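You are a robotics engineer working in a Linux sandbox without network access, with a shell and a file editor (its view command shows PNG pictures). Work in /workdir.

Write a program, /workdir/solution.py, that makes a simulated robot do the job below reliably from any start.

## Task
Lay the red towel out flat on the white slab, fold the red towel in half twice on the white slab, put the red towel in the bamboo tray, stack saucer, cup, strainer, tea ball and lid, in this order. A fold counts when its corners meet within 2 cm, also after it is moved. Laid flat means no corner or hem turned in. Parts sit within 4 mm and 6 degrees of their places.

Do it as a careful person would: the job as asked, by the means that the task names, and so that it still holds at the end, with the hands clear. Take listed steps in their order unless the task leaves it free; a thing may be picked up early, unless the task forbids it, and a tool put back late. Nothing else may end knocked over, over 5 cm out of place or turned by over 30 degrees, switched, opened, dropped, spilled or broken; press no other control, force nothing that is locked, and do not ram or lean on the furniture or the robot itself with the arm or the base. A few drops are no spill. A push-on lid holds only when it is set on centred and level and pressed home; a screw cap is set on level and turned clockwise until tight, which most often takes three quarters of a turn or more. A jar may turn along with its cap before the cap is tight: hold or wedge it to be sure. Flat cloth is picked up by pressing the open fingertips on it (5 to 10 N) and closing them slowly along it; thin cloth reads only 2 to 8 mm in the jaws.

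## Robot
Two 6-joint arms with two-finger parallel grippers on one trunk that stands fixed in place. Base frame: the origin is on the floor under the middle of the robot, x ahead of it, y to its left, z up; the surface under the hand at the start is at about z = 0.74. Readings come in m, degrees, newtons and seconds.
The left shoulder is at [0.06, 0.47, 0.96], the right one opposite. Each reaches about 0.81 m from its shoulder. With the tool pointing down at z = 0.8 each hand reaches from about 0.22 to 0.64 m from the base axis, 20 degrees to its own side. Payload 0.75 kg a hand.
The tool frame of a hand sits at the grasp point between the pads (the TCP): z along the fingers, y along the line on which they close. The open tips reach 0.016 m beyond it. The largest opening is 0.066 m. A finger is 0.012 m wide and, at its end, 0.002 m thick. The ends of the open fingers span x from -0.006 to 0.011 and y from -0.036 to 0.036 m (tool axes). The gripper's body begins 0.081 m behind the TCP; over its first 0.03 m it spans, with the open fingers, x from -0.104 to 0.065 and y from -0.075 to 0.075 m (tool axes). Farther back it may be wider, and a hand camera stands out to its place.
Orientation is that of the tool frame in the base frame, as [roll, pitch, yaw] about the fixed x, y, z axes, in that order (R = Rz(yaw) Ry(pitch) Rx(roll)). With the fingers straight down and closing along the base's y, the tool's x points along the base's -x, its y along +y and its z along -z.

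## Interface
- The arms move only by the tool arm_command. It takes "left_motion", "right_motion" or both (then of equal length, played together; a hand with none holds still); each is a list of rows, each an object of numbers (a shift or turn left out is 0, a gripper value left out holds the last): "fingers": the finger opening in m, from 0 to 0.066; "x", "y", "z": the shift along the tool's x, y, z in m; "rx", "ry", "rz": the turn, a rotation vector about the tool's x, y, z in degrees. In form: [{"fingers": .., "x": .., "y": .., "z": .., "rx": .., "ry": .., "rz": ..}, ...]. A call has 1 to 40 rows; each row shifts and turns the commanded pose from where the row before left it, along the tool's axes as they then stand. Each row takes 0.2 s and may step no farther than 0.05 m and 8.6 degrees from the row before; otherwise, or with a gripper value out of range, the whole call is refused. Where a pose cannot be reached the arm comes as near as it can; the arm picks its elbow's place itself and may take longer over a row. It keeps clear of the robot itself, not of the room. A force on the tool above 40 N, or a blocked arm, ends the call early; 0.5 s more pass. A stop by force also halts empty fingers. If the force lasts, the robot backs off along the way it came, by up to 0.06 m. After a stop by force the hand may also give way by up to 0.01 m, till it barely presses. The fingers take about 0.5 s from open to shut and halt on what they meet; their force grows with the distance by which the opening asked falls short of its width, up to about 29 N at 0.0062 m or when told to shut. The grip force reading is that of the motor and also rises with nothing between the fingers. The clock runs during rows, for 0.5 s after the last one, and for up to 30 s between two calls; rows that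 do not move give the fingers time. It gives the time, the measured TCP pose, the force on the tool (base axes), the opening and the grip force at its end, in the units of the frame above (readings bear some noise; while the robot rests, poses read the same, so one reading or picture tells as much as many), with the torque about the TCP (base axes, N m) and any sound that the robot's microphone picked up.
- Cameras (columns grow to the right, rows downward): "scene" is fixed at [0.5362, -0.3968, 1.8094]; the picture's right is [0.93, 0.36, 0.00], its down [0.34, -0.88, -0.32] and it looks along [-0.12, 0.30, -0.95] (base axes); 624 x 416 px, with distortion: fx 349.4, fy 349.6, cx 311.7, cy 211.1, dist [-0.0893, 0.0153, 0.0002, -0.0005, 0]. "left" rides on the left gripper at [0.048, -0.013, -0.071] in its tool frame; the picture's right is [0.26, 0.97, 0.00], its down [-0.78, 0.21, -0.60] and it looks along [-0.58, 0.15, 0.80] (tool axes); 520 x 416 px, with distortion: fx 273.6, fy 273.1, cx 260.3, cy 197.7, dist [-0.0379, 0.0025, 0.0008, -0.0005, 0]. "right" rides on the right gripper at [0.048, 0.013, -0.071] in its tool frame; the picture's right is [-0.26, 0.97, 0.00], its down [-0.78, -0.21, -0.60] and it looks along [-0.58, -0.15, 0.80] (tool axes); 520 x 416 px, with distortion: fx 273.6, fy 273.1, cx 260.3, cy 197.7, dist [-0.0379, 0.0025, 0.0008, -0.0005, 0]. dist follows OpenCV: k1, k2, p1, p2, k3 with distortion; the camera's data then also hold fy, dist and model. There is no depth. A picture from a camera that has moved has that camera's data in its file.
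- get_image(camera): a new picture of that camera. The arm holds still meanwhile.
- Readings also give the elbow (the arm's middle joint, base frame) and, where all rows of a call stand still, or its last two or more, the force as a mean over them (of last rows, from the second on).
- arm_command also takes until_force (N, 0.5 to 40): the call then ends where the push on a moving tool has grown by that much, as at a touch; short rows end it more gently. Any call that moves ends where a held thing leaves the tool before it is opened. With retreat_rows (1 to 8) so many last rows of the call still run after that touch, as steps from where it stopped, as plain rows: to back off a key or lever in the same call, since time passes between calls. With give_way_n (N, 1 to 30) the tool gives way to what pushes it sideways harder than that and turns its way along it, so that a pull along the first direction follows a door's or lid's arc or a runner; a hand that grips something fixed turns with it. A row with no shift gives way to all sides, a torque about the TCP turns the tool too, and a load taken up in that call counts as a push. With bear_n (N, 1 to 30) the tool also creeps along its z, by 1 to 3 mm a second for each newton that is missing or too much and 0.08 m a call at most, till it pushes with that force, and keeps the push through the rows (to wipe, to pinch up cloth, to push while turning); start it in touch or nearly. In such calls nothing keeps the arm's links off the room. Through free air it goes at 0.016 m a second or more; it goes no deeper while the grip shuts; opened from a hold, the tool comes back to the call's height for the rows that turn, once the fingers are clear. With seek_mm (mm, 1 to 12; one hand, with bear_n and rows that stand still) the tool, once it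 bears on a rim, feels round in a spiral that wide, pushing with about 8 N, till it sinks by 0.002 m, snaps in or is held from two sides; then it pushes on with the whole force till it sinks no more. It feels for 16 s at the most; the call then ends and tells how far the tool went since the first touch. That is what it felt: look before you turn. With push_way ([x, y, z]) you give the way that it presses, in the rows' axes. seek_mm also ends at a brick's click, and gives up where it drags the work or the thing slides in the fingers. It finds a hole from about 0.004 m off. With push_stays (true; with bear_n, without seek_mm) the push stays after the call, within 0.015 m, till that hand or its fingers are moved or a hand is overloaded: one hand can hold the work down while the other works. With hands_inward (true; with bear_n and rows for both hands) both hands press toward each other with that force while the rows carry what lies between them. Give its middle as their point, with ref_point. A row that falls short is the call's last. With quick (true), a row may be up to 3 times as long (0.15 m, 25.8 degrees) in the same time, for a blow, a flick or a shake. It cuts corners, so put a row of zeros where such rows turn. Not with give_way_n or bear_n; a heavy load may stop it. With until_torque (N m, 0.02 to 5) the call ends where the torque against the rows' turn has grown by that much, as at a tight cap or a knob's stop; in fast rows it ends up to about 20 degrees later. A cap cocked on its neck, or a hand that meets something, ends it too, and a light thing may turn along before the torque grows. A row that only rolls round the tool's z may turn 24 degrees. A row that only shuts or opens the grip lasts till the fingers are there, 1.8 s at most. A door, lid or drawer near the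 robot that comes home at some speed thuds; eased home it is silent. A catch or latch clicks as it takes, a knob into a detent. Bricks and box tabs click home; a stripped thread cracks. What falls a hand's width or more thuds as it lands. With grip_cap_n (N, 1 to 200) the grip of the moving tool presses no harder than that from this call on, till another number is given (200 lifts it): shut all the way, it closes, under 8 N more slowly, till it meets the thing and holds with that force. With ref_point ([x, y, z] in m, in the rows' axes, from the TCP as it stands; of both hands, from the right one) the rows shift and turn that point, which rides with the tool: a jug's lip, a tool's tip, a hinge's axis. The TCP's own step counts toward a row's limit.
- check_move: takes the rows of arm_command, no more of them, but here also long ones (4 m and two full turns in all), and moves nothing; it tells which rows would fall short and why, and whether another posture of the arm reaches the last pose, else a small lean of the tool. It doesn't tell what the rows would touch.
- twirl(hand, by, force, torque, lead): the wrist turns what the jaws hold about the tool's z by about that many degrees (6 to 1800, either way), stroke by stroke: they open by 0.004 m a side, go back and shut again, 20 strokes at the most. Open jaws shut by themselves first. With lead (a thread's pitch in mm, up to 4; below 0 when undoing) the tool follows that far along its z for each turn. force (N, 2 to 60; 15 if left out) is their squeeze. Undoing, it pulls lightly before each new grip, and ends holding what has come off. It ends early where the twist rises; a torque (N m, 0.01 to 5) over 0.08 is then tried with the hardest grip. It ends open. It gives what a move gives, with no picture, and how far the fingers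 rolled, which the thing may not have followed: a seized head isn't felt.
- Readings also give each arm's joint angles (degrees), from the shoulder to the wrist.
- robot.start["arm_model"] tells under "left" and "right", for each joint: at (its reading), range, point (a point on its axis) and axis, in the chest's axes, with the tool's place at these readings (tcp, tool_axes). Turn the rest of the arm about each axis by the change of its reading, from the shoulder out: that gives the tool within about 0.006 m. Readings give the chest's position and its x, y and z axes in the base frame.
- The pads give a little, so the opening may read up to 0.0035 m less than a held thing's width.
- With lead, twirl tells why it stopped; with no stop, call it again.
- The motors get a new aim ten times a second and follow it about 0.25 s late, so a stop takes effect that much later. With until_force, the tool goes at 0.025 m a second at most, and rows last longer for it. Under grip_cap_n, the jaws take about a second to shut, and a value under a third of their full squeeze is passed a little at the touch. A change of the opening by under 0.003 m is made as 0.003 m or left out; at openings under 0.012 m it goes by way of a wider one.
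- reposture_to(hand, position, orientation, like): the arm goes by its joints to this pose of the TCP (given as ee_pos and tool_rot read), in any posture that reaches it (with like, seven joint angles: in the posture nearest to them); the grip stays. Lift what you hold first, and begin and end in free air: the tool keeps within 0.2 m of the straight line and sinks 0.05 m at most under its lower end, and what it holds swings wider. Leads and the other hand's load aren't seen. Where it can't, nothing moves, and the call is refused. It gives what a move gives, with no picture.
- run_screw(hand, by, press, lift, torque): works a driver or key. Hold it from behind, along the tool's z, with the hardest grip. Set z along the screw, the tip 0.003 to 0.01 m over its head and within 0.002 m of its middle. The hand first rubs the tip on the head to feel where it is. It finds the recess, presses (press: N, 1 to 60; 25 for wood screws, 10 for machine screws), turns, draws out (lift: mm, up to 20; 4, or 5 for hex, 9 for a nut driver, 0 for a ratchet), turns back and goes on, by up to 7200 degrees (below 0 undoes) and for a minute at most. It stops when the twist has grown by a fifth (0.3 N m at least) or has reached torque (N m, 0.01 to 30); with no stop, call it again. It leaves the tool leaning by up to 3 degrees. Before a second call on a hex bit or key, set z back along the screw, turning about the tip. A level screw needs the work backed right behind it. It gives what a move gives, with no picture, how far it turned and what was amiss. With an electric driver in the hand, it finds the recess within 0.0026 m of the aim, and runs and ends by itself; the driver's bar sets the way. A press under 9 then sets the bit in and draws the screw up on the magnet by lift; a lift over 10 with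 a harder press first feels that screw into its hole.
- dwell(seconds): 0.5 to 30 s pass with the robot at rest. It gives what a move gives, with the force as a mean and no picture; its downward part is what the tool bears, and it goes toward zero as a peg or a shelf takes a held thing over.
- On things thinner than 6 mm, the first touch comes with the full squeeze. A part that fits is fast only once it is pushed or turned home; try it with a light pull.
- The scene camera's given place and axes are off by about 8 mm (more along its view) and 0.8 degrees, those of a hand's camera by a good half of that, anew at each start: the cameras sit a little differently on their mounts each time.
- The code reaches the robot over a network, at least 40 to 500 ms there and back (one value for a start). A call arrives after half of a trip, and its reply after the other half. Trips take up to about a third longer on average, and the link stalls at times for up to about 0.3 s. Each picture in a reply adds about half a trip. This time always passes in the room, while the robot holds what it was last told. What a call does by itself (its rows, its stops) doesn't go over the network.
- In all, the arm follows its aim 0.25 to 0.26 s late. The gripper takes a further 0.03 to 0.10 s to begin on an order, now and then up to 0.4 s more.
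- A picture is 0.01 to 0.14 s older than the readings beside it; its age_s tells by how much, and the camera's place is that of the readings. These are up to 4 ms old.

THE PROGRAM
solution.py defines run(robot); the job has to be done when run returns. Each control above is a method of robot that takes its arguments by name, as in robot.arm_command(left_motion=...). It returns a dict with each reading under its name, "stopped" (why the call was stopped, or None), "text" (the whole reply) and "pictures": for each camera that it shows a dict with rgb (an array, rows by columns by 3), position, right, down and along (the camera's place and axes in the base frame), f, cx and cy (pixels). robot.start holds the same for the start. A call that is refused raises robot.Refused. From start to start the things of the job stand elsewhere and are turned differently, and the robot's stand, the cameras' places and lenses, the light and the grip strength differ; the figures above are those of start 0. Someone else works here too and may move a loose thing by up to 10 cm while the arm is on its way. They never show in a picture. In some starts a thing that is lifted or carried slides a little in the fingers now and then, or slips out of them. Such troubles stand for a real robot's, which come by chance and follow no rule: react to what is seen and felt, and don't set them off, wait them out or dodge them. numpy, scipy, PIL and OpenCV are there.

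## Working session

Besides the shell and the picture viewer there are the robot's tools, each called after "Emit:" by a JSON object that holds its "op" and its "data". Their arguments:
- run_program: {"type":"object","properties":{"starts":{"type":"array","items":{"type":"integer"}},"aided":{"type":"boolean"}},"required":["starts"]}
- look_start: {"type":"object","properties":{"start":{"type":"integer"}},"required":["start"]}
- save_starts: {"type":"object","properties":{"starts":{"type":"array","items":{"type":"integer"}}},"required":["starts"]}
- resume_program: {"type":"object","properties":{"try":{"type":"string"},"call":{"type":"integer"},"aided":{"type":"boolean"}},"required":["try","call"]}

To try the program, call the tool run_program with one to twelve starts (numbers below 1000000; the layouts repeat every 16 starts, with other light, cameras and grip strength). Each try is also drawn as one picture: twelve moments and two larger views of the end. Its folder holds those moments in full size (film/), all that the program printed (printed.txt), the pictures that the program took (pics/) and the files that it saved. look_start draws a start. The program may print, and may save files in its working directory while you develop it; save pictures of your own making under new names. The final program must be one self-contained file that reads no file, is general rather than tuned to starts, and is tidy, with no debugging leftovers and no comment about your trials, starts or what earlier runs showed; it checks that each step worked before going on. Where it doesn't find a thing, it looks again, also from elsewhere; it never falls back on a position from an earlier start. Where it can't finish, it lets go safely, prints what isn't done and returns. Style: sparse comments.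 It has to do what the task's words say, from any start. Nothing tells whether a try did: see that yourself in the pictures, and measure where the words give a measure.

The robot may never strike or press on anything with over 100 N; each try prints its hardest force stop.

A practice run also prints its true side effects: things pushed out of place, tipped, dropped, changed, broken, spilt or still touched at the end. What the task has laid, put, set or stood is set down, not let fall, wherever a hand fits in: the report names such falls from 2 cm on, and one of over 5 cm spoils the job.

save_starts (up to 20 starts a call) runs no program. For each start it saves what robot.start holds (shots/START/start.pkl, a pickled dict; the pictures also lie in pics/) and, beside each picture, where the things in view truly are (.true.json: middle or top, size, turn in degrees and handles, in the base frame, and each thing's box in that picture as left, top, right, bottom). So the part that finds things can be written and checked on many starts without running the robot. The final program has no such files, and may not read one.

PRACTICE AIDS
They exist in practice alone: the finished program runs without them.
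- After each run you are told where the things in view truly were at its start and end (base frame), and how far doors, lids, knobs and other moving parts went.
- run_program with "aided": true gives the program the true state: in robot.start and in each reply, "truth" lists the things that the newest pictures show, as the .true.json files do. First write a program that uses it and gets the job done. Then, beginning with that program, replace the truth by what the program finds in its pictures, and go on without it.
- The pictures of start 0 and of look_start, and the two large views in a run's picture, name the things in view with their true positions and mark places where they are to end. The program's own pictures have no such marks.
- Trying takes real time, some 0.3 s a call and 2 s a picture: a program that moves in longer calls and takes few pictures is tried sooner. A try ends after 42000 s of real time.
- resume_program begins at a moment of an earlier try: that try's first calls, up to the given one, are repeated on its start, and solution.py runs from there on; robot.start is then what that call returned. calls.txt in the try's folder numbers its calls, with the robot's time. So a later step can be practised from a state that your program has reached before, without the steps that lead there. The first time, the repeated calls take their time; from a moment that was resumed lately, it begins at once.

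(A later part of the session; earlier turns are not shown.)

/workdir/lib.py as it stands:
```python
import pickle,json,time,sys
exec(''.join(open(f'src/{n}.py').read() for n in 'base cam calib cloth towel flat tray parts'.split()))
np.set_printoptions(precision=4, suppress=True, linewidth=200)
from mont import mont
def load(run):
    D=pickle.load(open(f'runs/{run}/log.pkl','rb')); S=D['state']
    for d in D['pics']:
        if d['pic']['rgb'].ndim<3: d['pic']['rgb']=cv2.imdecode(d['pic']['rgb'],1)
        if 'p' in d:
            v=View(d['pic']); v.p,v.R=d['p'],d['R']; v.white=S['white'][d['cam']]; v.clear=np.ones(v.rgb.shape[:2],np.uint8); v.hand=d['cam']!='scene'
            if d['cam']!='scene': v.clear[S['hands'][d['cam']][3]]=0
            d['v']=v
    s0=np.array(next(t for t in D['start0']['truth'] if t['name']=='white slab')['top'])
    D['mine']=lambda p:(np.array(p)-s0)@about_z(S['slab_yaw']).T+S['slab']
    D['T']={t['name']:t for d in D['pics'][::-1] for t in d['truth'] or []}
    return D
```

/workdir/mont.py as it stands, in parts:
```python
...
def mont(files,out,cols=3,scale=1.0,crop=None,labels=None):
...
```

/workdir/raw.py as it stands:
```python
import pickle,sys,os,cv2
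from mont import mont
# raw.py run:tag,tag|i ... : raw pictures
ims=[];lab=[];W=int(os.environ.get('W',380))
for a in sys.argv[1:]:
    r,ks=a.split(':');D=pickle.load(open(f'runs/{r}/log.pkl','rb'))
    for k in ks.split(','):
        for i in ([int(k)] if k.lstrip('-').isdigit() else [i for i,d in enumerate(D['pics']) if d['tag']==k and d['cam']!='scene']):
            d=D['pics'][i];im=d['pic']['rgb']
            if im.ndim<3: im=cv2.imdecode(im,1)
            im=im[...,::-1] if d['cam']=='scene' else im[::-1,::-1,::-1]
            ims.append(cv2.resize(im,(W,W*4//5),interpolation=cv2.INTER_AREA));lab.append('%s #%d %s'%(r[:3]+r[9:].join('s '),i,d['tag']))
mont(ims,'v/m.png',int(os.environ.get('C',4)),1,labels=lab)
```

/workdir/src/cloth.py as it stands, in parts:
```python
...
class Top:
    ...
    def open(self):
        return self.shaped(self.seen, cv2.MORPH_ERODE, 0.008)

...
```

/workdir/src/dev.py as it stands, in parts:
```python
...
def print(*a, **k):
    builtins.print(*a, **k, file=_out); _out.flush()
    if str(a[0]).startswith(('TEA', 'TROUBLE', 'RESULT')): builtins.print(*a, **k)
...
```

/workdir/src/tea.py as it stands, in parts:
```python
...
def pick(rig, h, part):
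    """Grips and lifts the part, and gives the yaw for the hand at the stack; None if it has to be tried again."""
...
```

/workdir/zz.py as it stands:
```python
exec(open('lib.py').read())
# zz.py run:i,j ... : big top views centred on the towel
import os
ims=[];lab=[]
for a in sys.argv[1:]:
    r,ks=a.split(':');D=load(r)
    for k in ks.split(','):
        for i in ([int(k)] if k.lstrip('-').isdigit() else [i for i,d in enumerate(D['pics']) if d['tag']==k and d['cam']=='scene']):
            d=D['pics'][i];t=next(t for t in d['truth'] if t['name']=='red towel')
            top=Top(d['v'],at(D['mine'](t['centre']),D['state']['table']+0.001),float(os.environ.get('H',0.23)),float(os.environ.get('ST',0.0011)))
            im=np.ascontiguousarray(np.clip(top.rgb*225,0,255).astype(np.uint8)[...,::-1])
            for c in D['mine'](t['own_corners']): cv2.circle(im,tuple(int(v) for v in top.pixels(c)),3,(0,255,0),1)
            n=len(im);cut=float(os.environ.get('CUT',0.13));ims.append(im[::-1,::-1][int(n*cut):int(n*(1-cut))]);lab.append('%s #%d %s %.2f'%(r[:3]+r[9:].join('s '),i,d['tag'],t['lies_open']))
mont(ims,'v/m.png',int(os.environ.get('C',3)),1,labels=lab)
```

View /workdir/v/m.png

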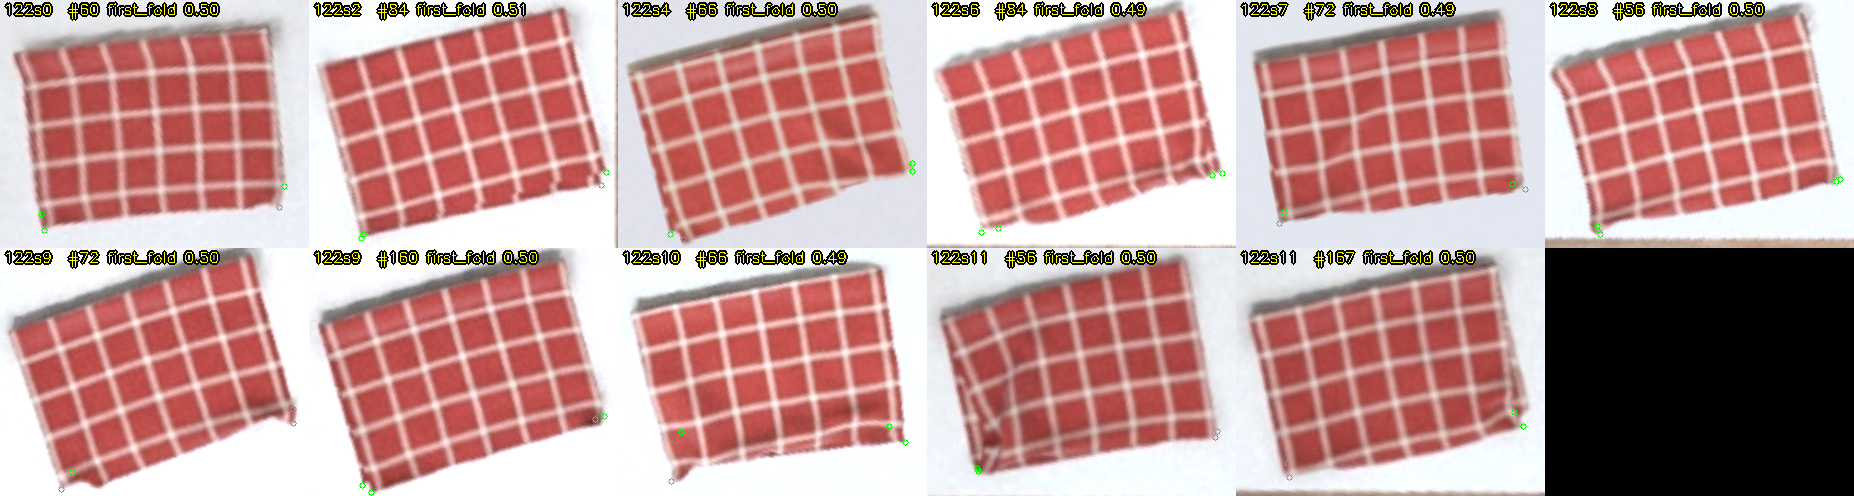

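```bash
cd /workdir && for s in 0 4 6 7 8 9 10 11; do echo "== $s"; awk '/^spun/{f=1} /^STOWED|^FAILED/{if(f)print; f=0} f' runs/122_start$s/mine.txt | grep -E "^(spun|taken|drawn|jaws|FOLD2|   lip|spine|dragged|STOWED)" | sed -E 's/ t=[0-9]+//; s/pairs.*all [0-9]+//; s/, /,/g; s/(0\.[0-9]{3})[0-9]{4,}/\1/g' | awk '/^spun/{n=0} /^jaws/{n++; if (n!=1&&n!=3) next} /^taken|^dragged/{next} {print}'; done
```

```text
== 0
spun  [[122,99,7],[122,81,4],[-145,72,1],[-139,96,6]]
drawn  [[186,96,9],[189,79,5],[-82,61,1],[-41,83,51]] hands [-46,-74,39] [-46,76,36] 0.0032 0.0025
   lip 0.027 0.027
jaws  [[-8,98,2],[-6,80,2],[-131,4,13],[-11,90,24]] hands [-23,-76,18] [-19,79,12] 0.0033 0.0025
jaws  [[-6,98,1],[-5,81,1],[-133,2,12],[4,86,11]] hands [14,-79,52] [17,80,48] 0.0162 0.0156
FOLD2  [[-2,97,1],[-1,79,1],[-126,1,12],[14,85,1]]
spine shut  [[26,29,1],[26,11,1],[-90,-55,31],[37,16,1]]
STOWED  [[27,30,31],[35,19,15],[-88,-77,22],[26,27,29]]
== 4
spun  [[138,81,1],[126,92,15],[-139,81,2],[-136,90,1]]
drawn  [[205,94,1],[177,116,14],[-50,80,35],[-68,95,7]] hands [-49,-68,35] [-48,68,34] 0.0019 0.008
   lip 0.026 0.009
jaws  [[2,94,1],[-26,116,14],[-21,82,17],[-173,13,1]] hands [-18,-72,15] [-18,73,14] 0.0019 0.008
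jaws  [[3,94,1],[-26,116,13],[10,81,22],[-178,12,1]] hands [13,-78,30] [15,78,25] 0.0156 0.0156
FOLD2  [[2,94,1],[-26,116,13],[17,88,15],[-172,6,3]]
spine shut  [[35,23,1],[5,42,13],[52,17,16],[-91,-82,2]]
STOWED  [[61,28,1],[30,40,13],[80,21,17],[-170,-90,7]]
== 6
spun  [[-133,91,19],[-141,91,1],[133,91,1],[114,92,2]]
drawn  [[-41,97,47],[-37,83,44],[187,93,1],[168,93,3]] hands [-36,-72,36] [-36,68,46] 0.0047 0.0029
   lip 0.041 0.041
jaws  [[-38,102,17],[-33,90,13],[-1,93,1],[-21,89,2]] hands [-32,-72,16] [-32,74,14] 0.0042 0.0023
jaws  [[0,95,13],[-18,78,20],[-1,93,1],[-21,89,3]] hands [-1,-82,48] [-1,82,48] 0.0161 0.0159
FOLD2  [[8,97,6],[-8,79,18],[5,93,1],[-14,88,3]]
== 7
spun  [[128,76,3],[136,84,1],[-137,92,1],[-126,85,18]]
drawn  [[164,97,4],[176,94,1],[-55,83,34],[-48,82,48]] hands [-56,-76,40] [-54,75,34] 0.0045 0.003
   lip 0.035 0.035
jaws  [[-6,106,10],[2,94,1],[-29,86,15],[-19,86,28]] hands [-27,-77,14] [-28,79,14] 0.0042 0.0027
jaws  [[-6,107,4],[2,94,1],[-18,92,14],[0,90,7]] hands [8,-80,49] [8,79,49] 0.0162 0.0159
FOLD2  [[-3,108,2],[5,95,1],[-12,94,14],[3,90,3]]
== 8
spun  [[123,88,6],[124,81,2],[-147,87,1],[-143,87,17]]
drawn  [[202,101,8],[203,95,2],[-29,91,32],[-32,93,45]] hands [-24,-69,34] [-24,68,36] 0.0028 0.0042
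   lip 0.027 0.027
jaws  [[-14,107,3],[-13,95,1],[-26,95,11],[-26,98,23]] hands [-20,-71,16] [-19,73,14] 0.0025 0.0042
jaws  [[-14,106,2],[-13,94,1],[5,77,21],[20,88,1]] hands [10,-82,48] [11,79,45] 0.016 0.0162
FOLD2  [[-8,105,2],[-7,93,1],[13,78,18],[27,87,1]]
spine shut  [[-12,15,2],[-12,3,1],[2,-13,20],[21,-4,1]]
STOWED  [[-5,12,8],[-4,0,7],[-8,-9,26],[16,-3,7]]
== 9
spun  [[-135,98,8],[-141,84,1],[130,88,4],[112,75,3]]
drawn  [[-41,102,61],[-86,77,1],[187,87,4],[169,74,3]] hands [-49,-71,38] [-48,69,36] 0.0044 0.0112
   lip 0.031 0.031
jaws  [[-11,107,35],[-140,-19,13],[2,87,1],[-16,73,3]] hands [-24,-69,20] [-24,72,14] 0.0043 0.0113
jaws  [[-5,106,14],[-153,-18,1],[-5,95,3],[-21,84,3]] hands [5,-81,48] [6,80,45] 0.0163 0.016
FOLD2  [[2,108,12],[-149,-15,1],[2,96,3],[-15,86,3]]
spun  [[129,95,6],[136,84,2],[-141,85,1],[-132,86,24]]
drawn  [[184,97,6],[191,87,2],[-44,82,40],[-39,99,54]] hands [-50,-67,35] [-49,70,33] 0.0062 0.0085
   lip 0.026 0.026
jaws  [[-4,97,1],[0,88,1],[-21,73,16],[-3,100,30]] hands [-18,-68,15] [-18,70,15] 0.0061 0.0083
jaws  [[-2,96,1],[1,87,1],[-19,71,13],[17,100,1]] hands [17,-73,48] [17,72,49] 0.0163 0.0159
FOLD2  [[0,97,1],[4,88,1],[-16,72,13],[19,102,1]]
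spine shut  [[-2,7,1],[2,-3,1],[-17,-14,12],[17,11,1]]
STOWED  [[1,4,7],[6,-5,7],[-19,-8,18],[12,10,7]]
== 10
spun  [[-132,93,5],[-119,75,4],[129,94,3],[108,38,1]]
drawn  [[-55,93,44],[-45,72,65],[157,97,9],[150,63,1]] hands [-53,-77,32] [-56,77,34] 0.0044 0.0031
   lip 0.045 0.045
jaws  [[-33,96,20],[-18,75,39],[-7,95,15],[-12,63,1]] hands [-36,-80,15] [-36,78,14] 0.0044 0.0031
jaws  [[-20,91,11],[-1,82,15],[-3,95,3],[-12,63,1]] hands [-4,-84,47] [-3,82,48] 0.0163 0.016
FOLD2  [[-15,91,8],[0,83,14],[-2,96,1],[-10,63,1]]
spine shut  [[-14,5,12],[9,0,14],[6,14,1],[-1,-20,1]]
STOWED  [[-24,3,13],[5,-4,21],[3,9,9],[15,-8,7]]
== 11
spun  [[128,80,17],[129,81,9],[-138,90,3],[-135,95,9]]
drawn  [[188,93,20],[191,94,9],[-38,93,42],[-38,95,43]] hands [-37,-77,37] [-36,75,43] 0.0048 0.0036
   lip 0.029 0.029
jaws  [[7,82,8],[0,96,7],[-22,97,17],[-23,99,18]] hands [-22,-78,15] [-21,78,17] 0.0046 0.0036
jaws  [[5,89,8],[1,100,5],[-3,96,21],[7,97,10]] hands [9,-86,46] [9,87,49] 0.016 0.0156
FOLD2  [[9,88,5],[4,100,6],[9,99,10],[12,98,7]]
spine shut  [[4,-8,6],[0,4,5],[-9,3,15],[6,1,9]]
STOWED  [[13,-7,15],[4,2,15],[-28,3,21],[12,1,17]]
spun  [[128,90,2],[127,75,3],[-135,94,9],[-130,70,1]]
drawn  [[202,88,3],[198,83,5],[-23,99,48],[-30,75,32]] hands [-29,-72,32] [-30,70,34] 0.0046 0.0032
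   lip 0.028 0.028
jaws  [[-1,91,1],[-7,88,2],[-8,101,30],[-21,78,13]] hands [-21,-71,15] [-20,73,14] 0.0044 0.0032
jaws  [[3,89,1],[-4,87,3],[6,97,19],[-11,72,23]] hands [12,-75,49] [16,76,49] 0.0158 0.0156
FOLD2  [[10,87,1],[4,85,3],[16,97,13],[1,74,20]]
spine shut  [[4,2,1],[-3,0,3],[10,11,13],[-11,-13,20]]
STOWED  [[9,3,7],[-2,1,9],[10,10,23],[-18,-14,25]]
```

```bash
cd /workdir && cat > pick.py <<'EOF'
import pickle,sys
# pick.py run tag cam nth/period starts... -> run:idx args
r,tag,cam,sel=sys.argv[1:5]; n,per=sel.split('/'); n=[int(k) for k in n.split(',')]
for s in sys.argv[5:]:
    D=pickle.load(open(f'runs/{r}_start{s}/log.pkl','rb'))
    I=[i for i,d in enumerate(D['pics']) if d['tag'] in tag.split(',') and (d['cam']==cam or cam=='hand' and d['cam']!='scene')]
    I=[i for k,i in enumerate(I) if k%int(per) in n]
    if I: print(f'{r}_start{s}:'+','.join(map(str,I)),end=' ')
EOF
H=.15 ST=.0011 C=7 CUT=0.02 python3 zz.py $(for s in 0 4 6 7 8 9 10 11; do echo 122_start$s:$(grep -B2 -E "^(FOLD2|STOWED)" runs/122_start$s/mine.txt | grep -o "#[0-9]*" | tr -d '#' | paste -sd,); done)
```

```text
(no output)
```

View /workdir/v/m.png

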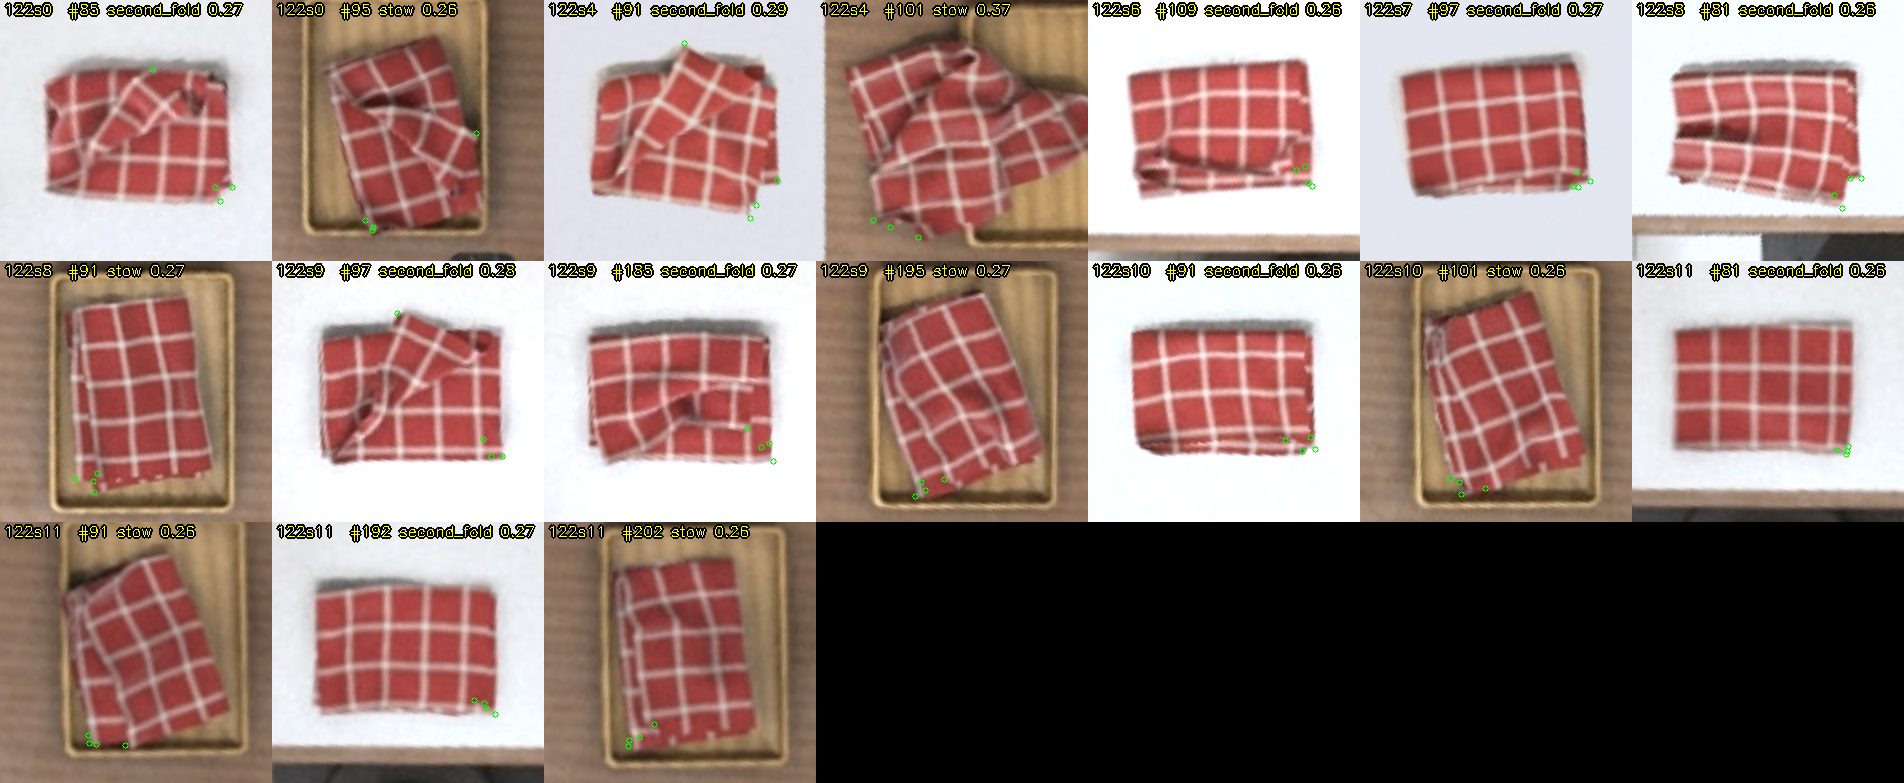

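```bash
cd /workdir && W=380 C=5 python3 raw.py $(python3 pick.py 122 packet right 0,1/2 6 7 8 10 11) $(python3 pick.py 122 packet left 1/2 7 11)
```

```text
(no output)
```

View /workdir/v/m.png

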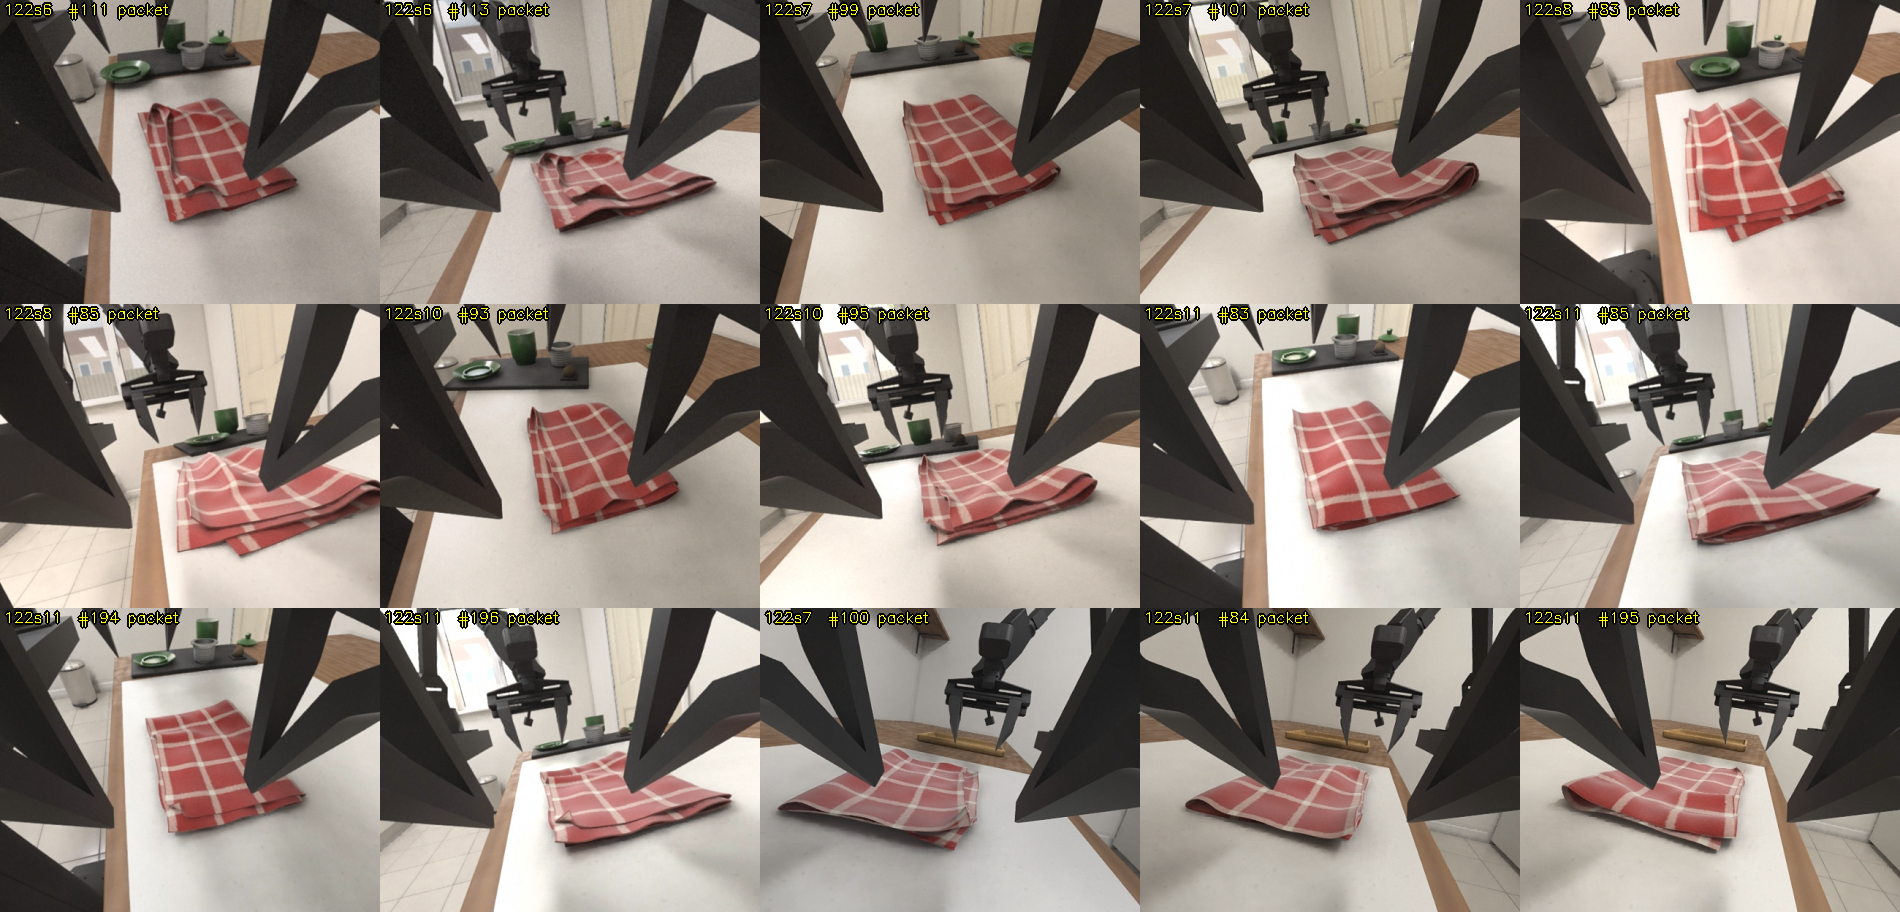

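```bash
cd /workdir && for s in 0 2 4 6 7 8 9 10 11; do echo "== $s"; awk '/^spun/{f=1} /^drawn|^FAILED/{f=0} f' runs/122_start$s/mine.txt | grep -E "^(taken|   pleat|   corner r)" | sed -E 's/ t=[0-9]+//; s/pairs.*all [0-9]+//; s/, /,/g; s/(0\.[0-9]{3})[0-9]{4,}/\1/g' | tr -s ' ' | paste -sd' '; done; cat > crop.py <<'EOF'
import pickle,sys,os,cv2
from mont import mont
# crop.py run:i,... : hand pictures cropped about the fingertips
ims=[];lab=[];W=int(os.environ.get('W',300));S=int(os.environ.get('S',120))
for a in sys.argv[1:]:
    r,ks=a.split(':');D=pickle.load(open(f'runs/{r}/log.pkl','rb'))
    for i in map(int,ks.split(',')):
        d=D['pics'][i];im=cv2.imdecode(d['pic']['rgb'],1)[max(180-S,0):180+S,260-S:260+S][::-1,::-1,::-1]
        ims.append(cv2.resize(im,(W,W),interpolation=cv2.INTER_CUBIC));lab.append('%s #%d %s'%(r[:3]+r[9:].join('s '),i,d['tag']))
mont(ims,'v/m.png',int(os.environ.get('C',6)),1,labels=lab)
EOF
python3 - <<'EOF'
import pickle,os
a=[]
for s in (0,2,4,6,7,8,9,10,11):
    D=pickle.load(open(f'/workdir/runs/122_start{s}/log.pkl','rb'))['pics']
    I=[next(j for j in range(i,len(D)) if D[j]['tag']=='pleat' and D[j]['cam']=='right') for i,d in enumerate(D) if d['tag']=='half' and d['cam']=='right']
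    a.append(f'122_start{s}:'+','.join(map(str,I)))
os.system('cd /workdir; python3 crop.py '+' '.join(a))
EOF
```

```text
== 0
 pleat left 28.0 0.0115 [-4.8 0.3 4.6] [-8.5 5.2 9.5]  pleat right 20 0.0112 [-3.1 -0.7 0.6] [2. 1.6 5.7] taken [[263,102,7],[264,85,4],[30,70,1],[28,95,9]] hands [33,-72,8] [36,74,1] 0.0039 0.0112
== 2
 pleat left 26 0.0116 [-4. 1.9 3.8] [-8.9 5.2 6.3]  pleat right 20 0.0116 [-2.7 0.2 3.4] [-6.6 -4.3 7.4] taken [[32,95,12],[34,80,5],[269,91,10],[278,91,1]] hands [33,-75,7] [34,74,6] 0.0026 0.0038
== 4
 pleat left 26 0.0114 [-1.7 0.2 3.4] [10.9 -8.8 12.3]  pleat right 20 0.0125 [-3. -0.4 1.7] [ 6.7 3.4 10.2] taken [[277,103,1],[263,114,15],[36,82,5],[32,84,11]] hands [35,-66,10] [35,69,3] 0.0019 0.008
== 6
 pleat left 38.0 0.0135 [-3.1 0.6 4.1] [-9.6 4.6 13.1]  pleat right 20 0.014 [-0. 0.3 2.7] [-10.4 -7.8 3.5] taken [[27,97,9],[33,84,9],[270,90,1],[252,91,3]] hands [31,-72,5] [34,69,9] 0.0065 0.0031
== 7
 pleat left 26 0.0129 [-4.5 2.1 3.2] [-7.1 3.7 7.1]  pleat right 20 0.0129 [-4.6 -0.3 3.2] [-3.9 -3. 9.4] taken [[255,102,2],[265,100,1],[31,82,4],[27,78,21]] hands [33,-75,4] [32,74,4] 0.006 0.0036
== 8
 pleat left 50 0.0132 [-2.6 1.4 5.8] [ 3.8 -3.4 9.7]  pleat right 20 0.0123 [-2.6 -0.1 3.8] [-7.4 -4.6 7.7] taken [[266,101,8],[268,94,2],[31,91,1],[21,92,9]] hands [35,-70,8] [34,68,5] 0.0028 0.0045
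== 9
 pleat left 26 0.0133 [-1.7 -0.9 2. ] [-9. 4.3 7.6]  pleat right 20 0.014 [-3.9 2.5 3.2] [-5.2 -1.8 9.3] taken [[22,97,32],[30,87,1],[268,101,4],[251,87,3]] hands [33,-68,9] [33,69,3] 0.0047 0.0111  pleat left 26 0.0125 [-2.4 -0.6 1.6] [-6. 3.1 10.9]  pleat right 20 0.012 [-5.8 -0.8 2.8] [-5.1 -2.2 11. ] taken [[265,106,7],[272,96,2],[25,84,10],[25,96,27]] hands [32,-65,7] [29,68,4] 0.0062 0.0088
== 10
 pleat left 50 0.0122 [-5.4 -0.3 5.6] [-2. -1.5 12.5]  pleat right 20 0.0116 [-4.6 -1.2 2.5] [-4.6 -2.2 10.6] taken [[30,92,11],[24,71,35],[250,110,2],[233,58,1]] hands [31,-76,7] [33,76,3] 0.0061 0.0031
== 11
 pleat left 26 0.0112 [-4.5 3.4 3.1] [-3. 0.9 7.8]  pleat right 20 0.0114 [-1.7 -0.1 3.9] [-9.8 -6.8 6.6] taken [[264,91,19],[264,94,9],[31,94,5],[31,96,6]] hands [32,-78,7] [32,75,8] 0.0056 0.0038  pleat left 38.0 0.0116 [-4.7 2.3 4. ] [-2.1 -0.8 11.8]  pleat right 20 0.0134 [-3.7 0.9 3.9] [-6.4 -4.2 9.1] taken [[272,84,2],[268,77,3],[29,90,23],[35,70,6]] hands [31,-71,4] [34,64,9] 0.0064 0.004
```

View /workdir/v/m.png

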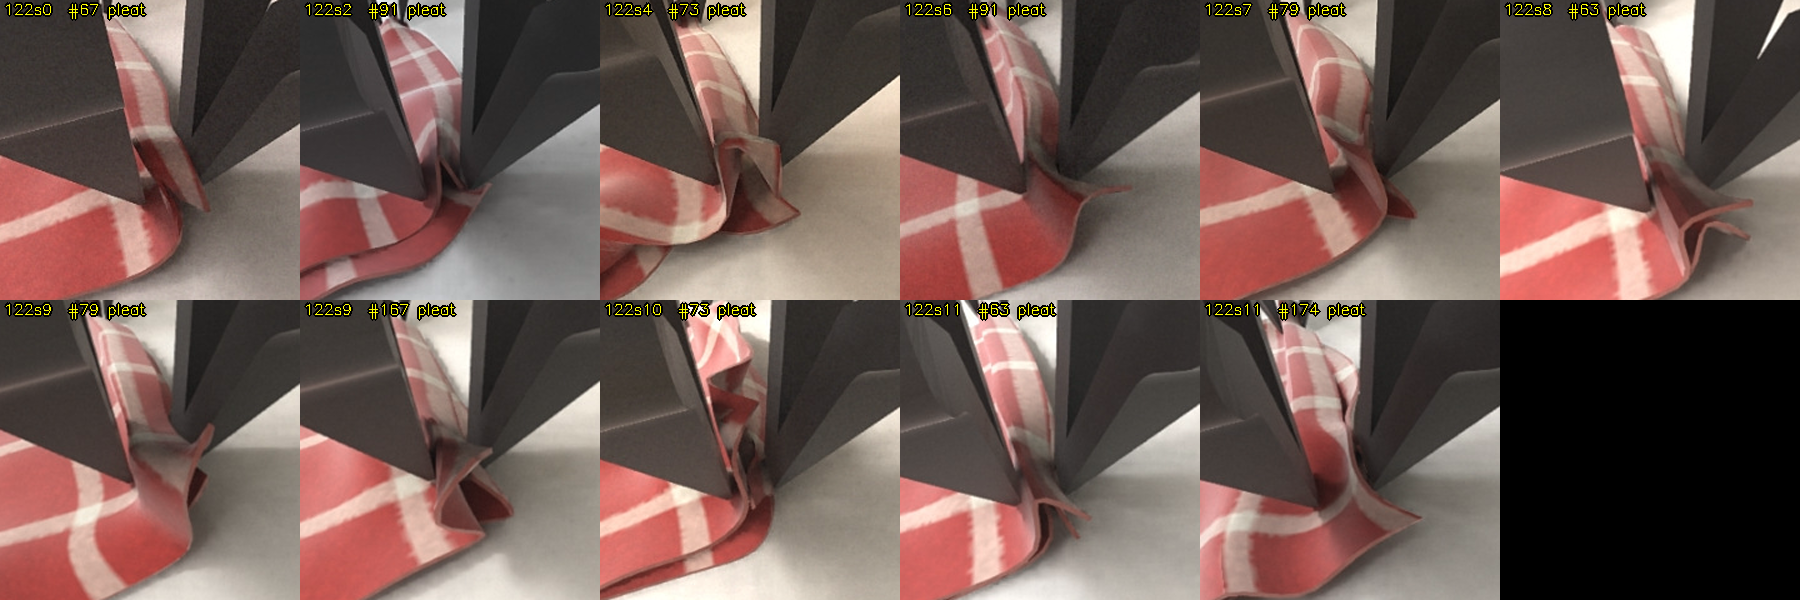

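```bash
cd /workdir && for s in 1 6 11; do echo "== $s"; awk '/^FLAT/{f=1} /^hang|^FAILED/{if(f)print; f=0} f' runs/122_start$s/mine.txt | grep -v "sheet" | sed -E 's/pairs.*all [0-9]+//; s/, /,/g' | cut -c1-150 | tail -13; done; grep SLIP runs/122_start2/mine.txt; grep -h "end seen" runs/122_start{7,8,4}/mine.txt | sed -E "s/\.0//g; s/'//g" | cut -c12-90 | paste - - ; W=620 C=3 python3 raw.py 122_start4:101 122_start8:91 122_start10:101
```

```text
== 1
FLAT 0.98 0.748 229.4
  [pull #43 t=242] [[557,31,1],[514,-355,1],[243,-325,7],[283,66,8]] open 0.98 top 0.748
    corner left [554.  22.] yaw -101 legs 31 T c0 10
    corner right [287.  67.] yaw -97 legs 53 T c3 8
   pleat left 24 0.0118 [-6.   3.1  4.3] [ 11.8 -11.8   2.4]
   pleat right 6 0.0113 [-1.2 -1.5  0. ] [-2.7 -8.3  9. ]
taken t=256  [[-10,134,1],[377,153,1],[389,-118,7],[28,-132,1]] hands [27,117,9] [28,-116,1] 0.0 0.0027
   pleat left 24 0.012 [-10.2   8.    3.3] [ 7.1 -4.9 13.4]
taken t=268  [[18,136,1],[377,153,1],[389,-118,7],[28,-132,1]] hands [15,120,3] [28,-116,0] 0.0029 0.0027
   SLIP [(0.0006,array([ 0.526 ,-0.0497, 1.1382])),(0.0027,array([ 0.2934,-0.0145, 1.1462]))]
FAILED Slip() ['first_fold 1573','lead 1511','draw 933'] 274.3
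== 6
FLAT 0.99 0.755 415.1
  [pull #64 t=432] [[286,63,7],[260,-328,8],[534,-346,3],[547,36,15]] open 0.99 top 0.755
    corner left [555.  39.] yaw -95 legs 31 T c3 16
    corner right [287.  62.] yaw -93 legs 56 T c0 6
   pleat left 24 0.0133 [-2.3  2.3  2.2] [ 9.3 -9.2  5.5]
   pleat right 6 0.0127 [-0.7  1.   2.9] [ -3.3 -11.1   4.7]
taken t=452  [[26,-124,21],[380,-132,8],[384,142,3],[27,128,5]] hands [28,115,3] [25,-110,7] 0.0034 0.0021
!! call not played 454.3 None ['right hand out of reach,approached as far as the arm can: row 2 (row 2: the arm would meet the other arm; short by 0.0
!! call not played 455.6 None ['right hand out of reach,approached as far as the arm can: row 2 (row 2: the arm would meet the other arm; short by 0.0
!! call not played 457.5 None ['right hand out of reach,approached as far as the arm can: row 5 (row 5: the arm would meet the other arm; short by 0.0
hang t=470  [[-58,-126,414],[-36,-127,41],[-40,142,38],[-56,124,393]] hands [-55,114,398] [-57,-114,400] 0.0023 0.0021
== 11
taken t=257  [[27,121,18],[377,119,1],[378,-149,1],[24,-125,34]] hands [27,114,3] [25,-110,2] 0.0022 0.002
hang t=270  [[-55,123,410],[-84,123,55],[-69,-139,38],[-54,-132,433]] hands [-56,112,398] [-58,-113,404] 0.002 0.002
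FLAT 0.96 0.753 939.9
  [pull #147 t=953] [[554,-309,1],[545,73,11],[277,65,2],[285,-324,13]] open 0.96 top 0.753
    corner left [550.  73.] yaw -89 legs 34 T c1 11
    corner right [280.  65.] yaw -87 legs 50 T c2 3
   pleat left 24 0.013 [-2.9  1.7  2.7] [ 9.1 -9.1  3.3]
   pleat right 6 0.0132 [-2.2  1.5  1.5] [ -3.9 -12.    3.4]
taken t=968  [[382,126,1],[26,130,4],[23,-133,18],[381,-142,13]] hands [27,116,3] [24,-109,7] 0.0022 0.002
!! call not played 969.7 None ['right hand out of reach,approached as far as the arm can: row 6 (row 6: the arm would meet the other arm; short by 0.0
!! call not played 970.6 None ['right hand out of reach,approached as far as the arm can: row 1 (row 1: the arm would meet the other arm; short by 0.0
!! call not played 971.3 stopped in row 1 (left hand): the arm was blocked (arm near the other arm); the commanded pose is now the measured one []
hang t=982  [[-72,145,46],[-56,125,395],[-56,-138,407],[-54,-119,33]] hands [-56,114,402] [-56,-114,399] 0.0022 0.002
   SLIP [(0.0003, array([0.5023, 0.1024, 0.8318])), (0.0032, array([ 0.4883, -0.1157,  0.8288]))]
 [([18, 19], T c1 2), ([-7, 14], T c2 6)]	 [([-1, 0], T c1 3), ([0, 0], T c2 6)]
 [([1, -3], T c1 5), ([-1, -4], T c2 4)]	 [([27, -0], T c1 175), ([24, -0], T c1 2)]
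 None	 None
 [([6, 18], T c1 2), ([-1, 16], T c2 4)]	 [([-0, 1], T c1 3), ([-2, 1], T c2 5)]
 [([1, -5], T c1 4), ([1, -5], T c2 1)]	 [([24, 8], T c1 188), ([21, 8], T c1 3)]
 None	 [([-15, -1], T c1 188), ([4, -0], T c1 3)]
 [([4, 14], T c0 7), ([8, 15], T c3 8)]	 [([-0, 0], T c0 7), ([1, 0], T c3 8)]
 [([2, -7], T c0 10), ([2, -7], T c3 2)]	 [([8, -0], T c0 177), ([-9, 0], T c0 12)]
 [([-0, 0], T c0 177), ([-1, 0], T c0 12)]	 [([-3, 3], T c0 179), ([2, 2], T c0 9)]
```

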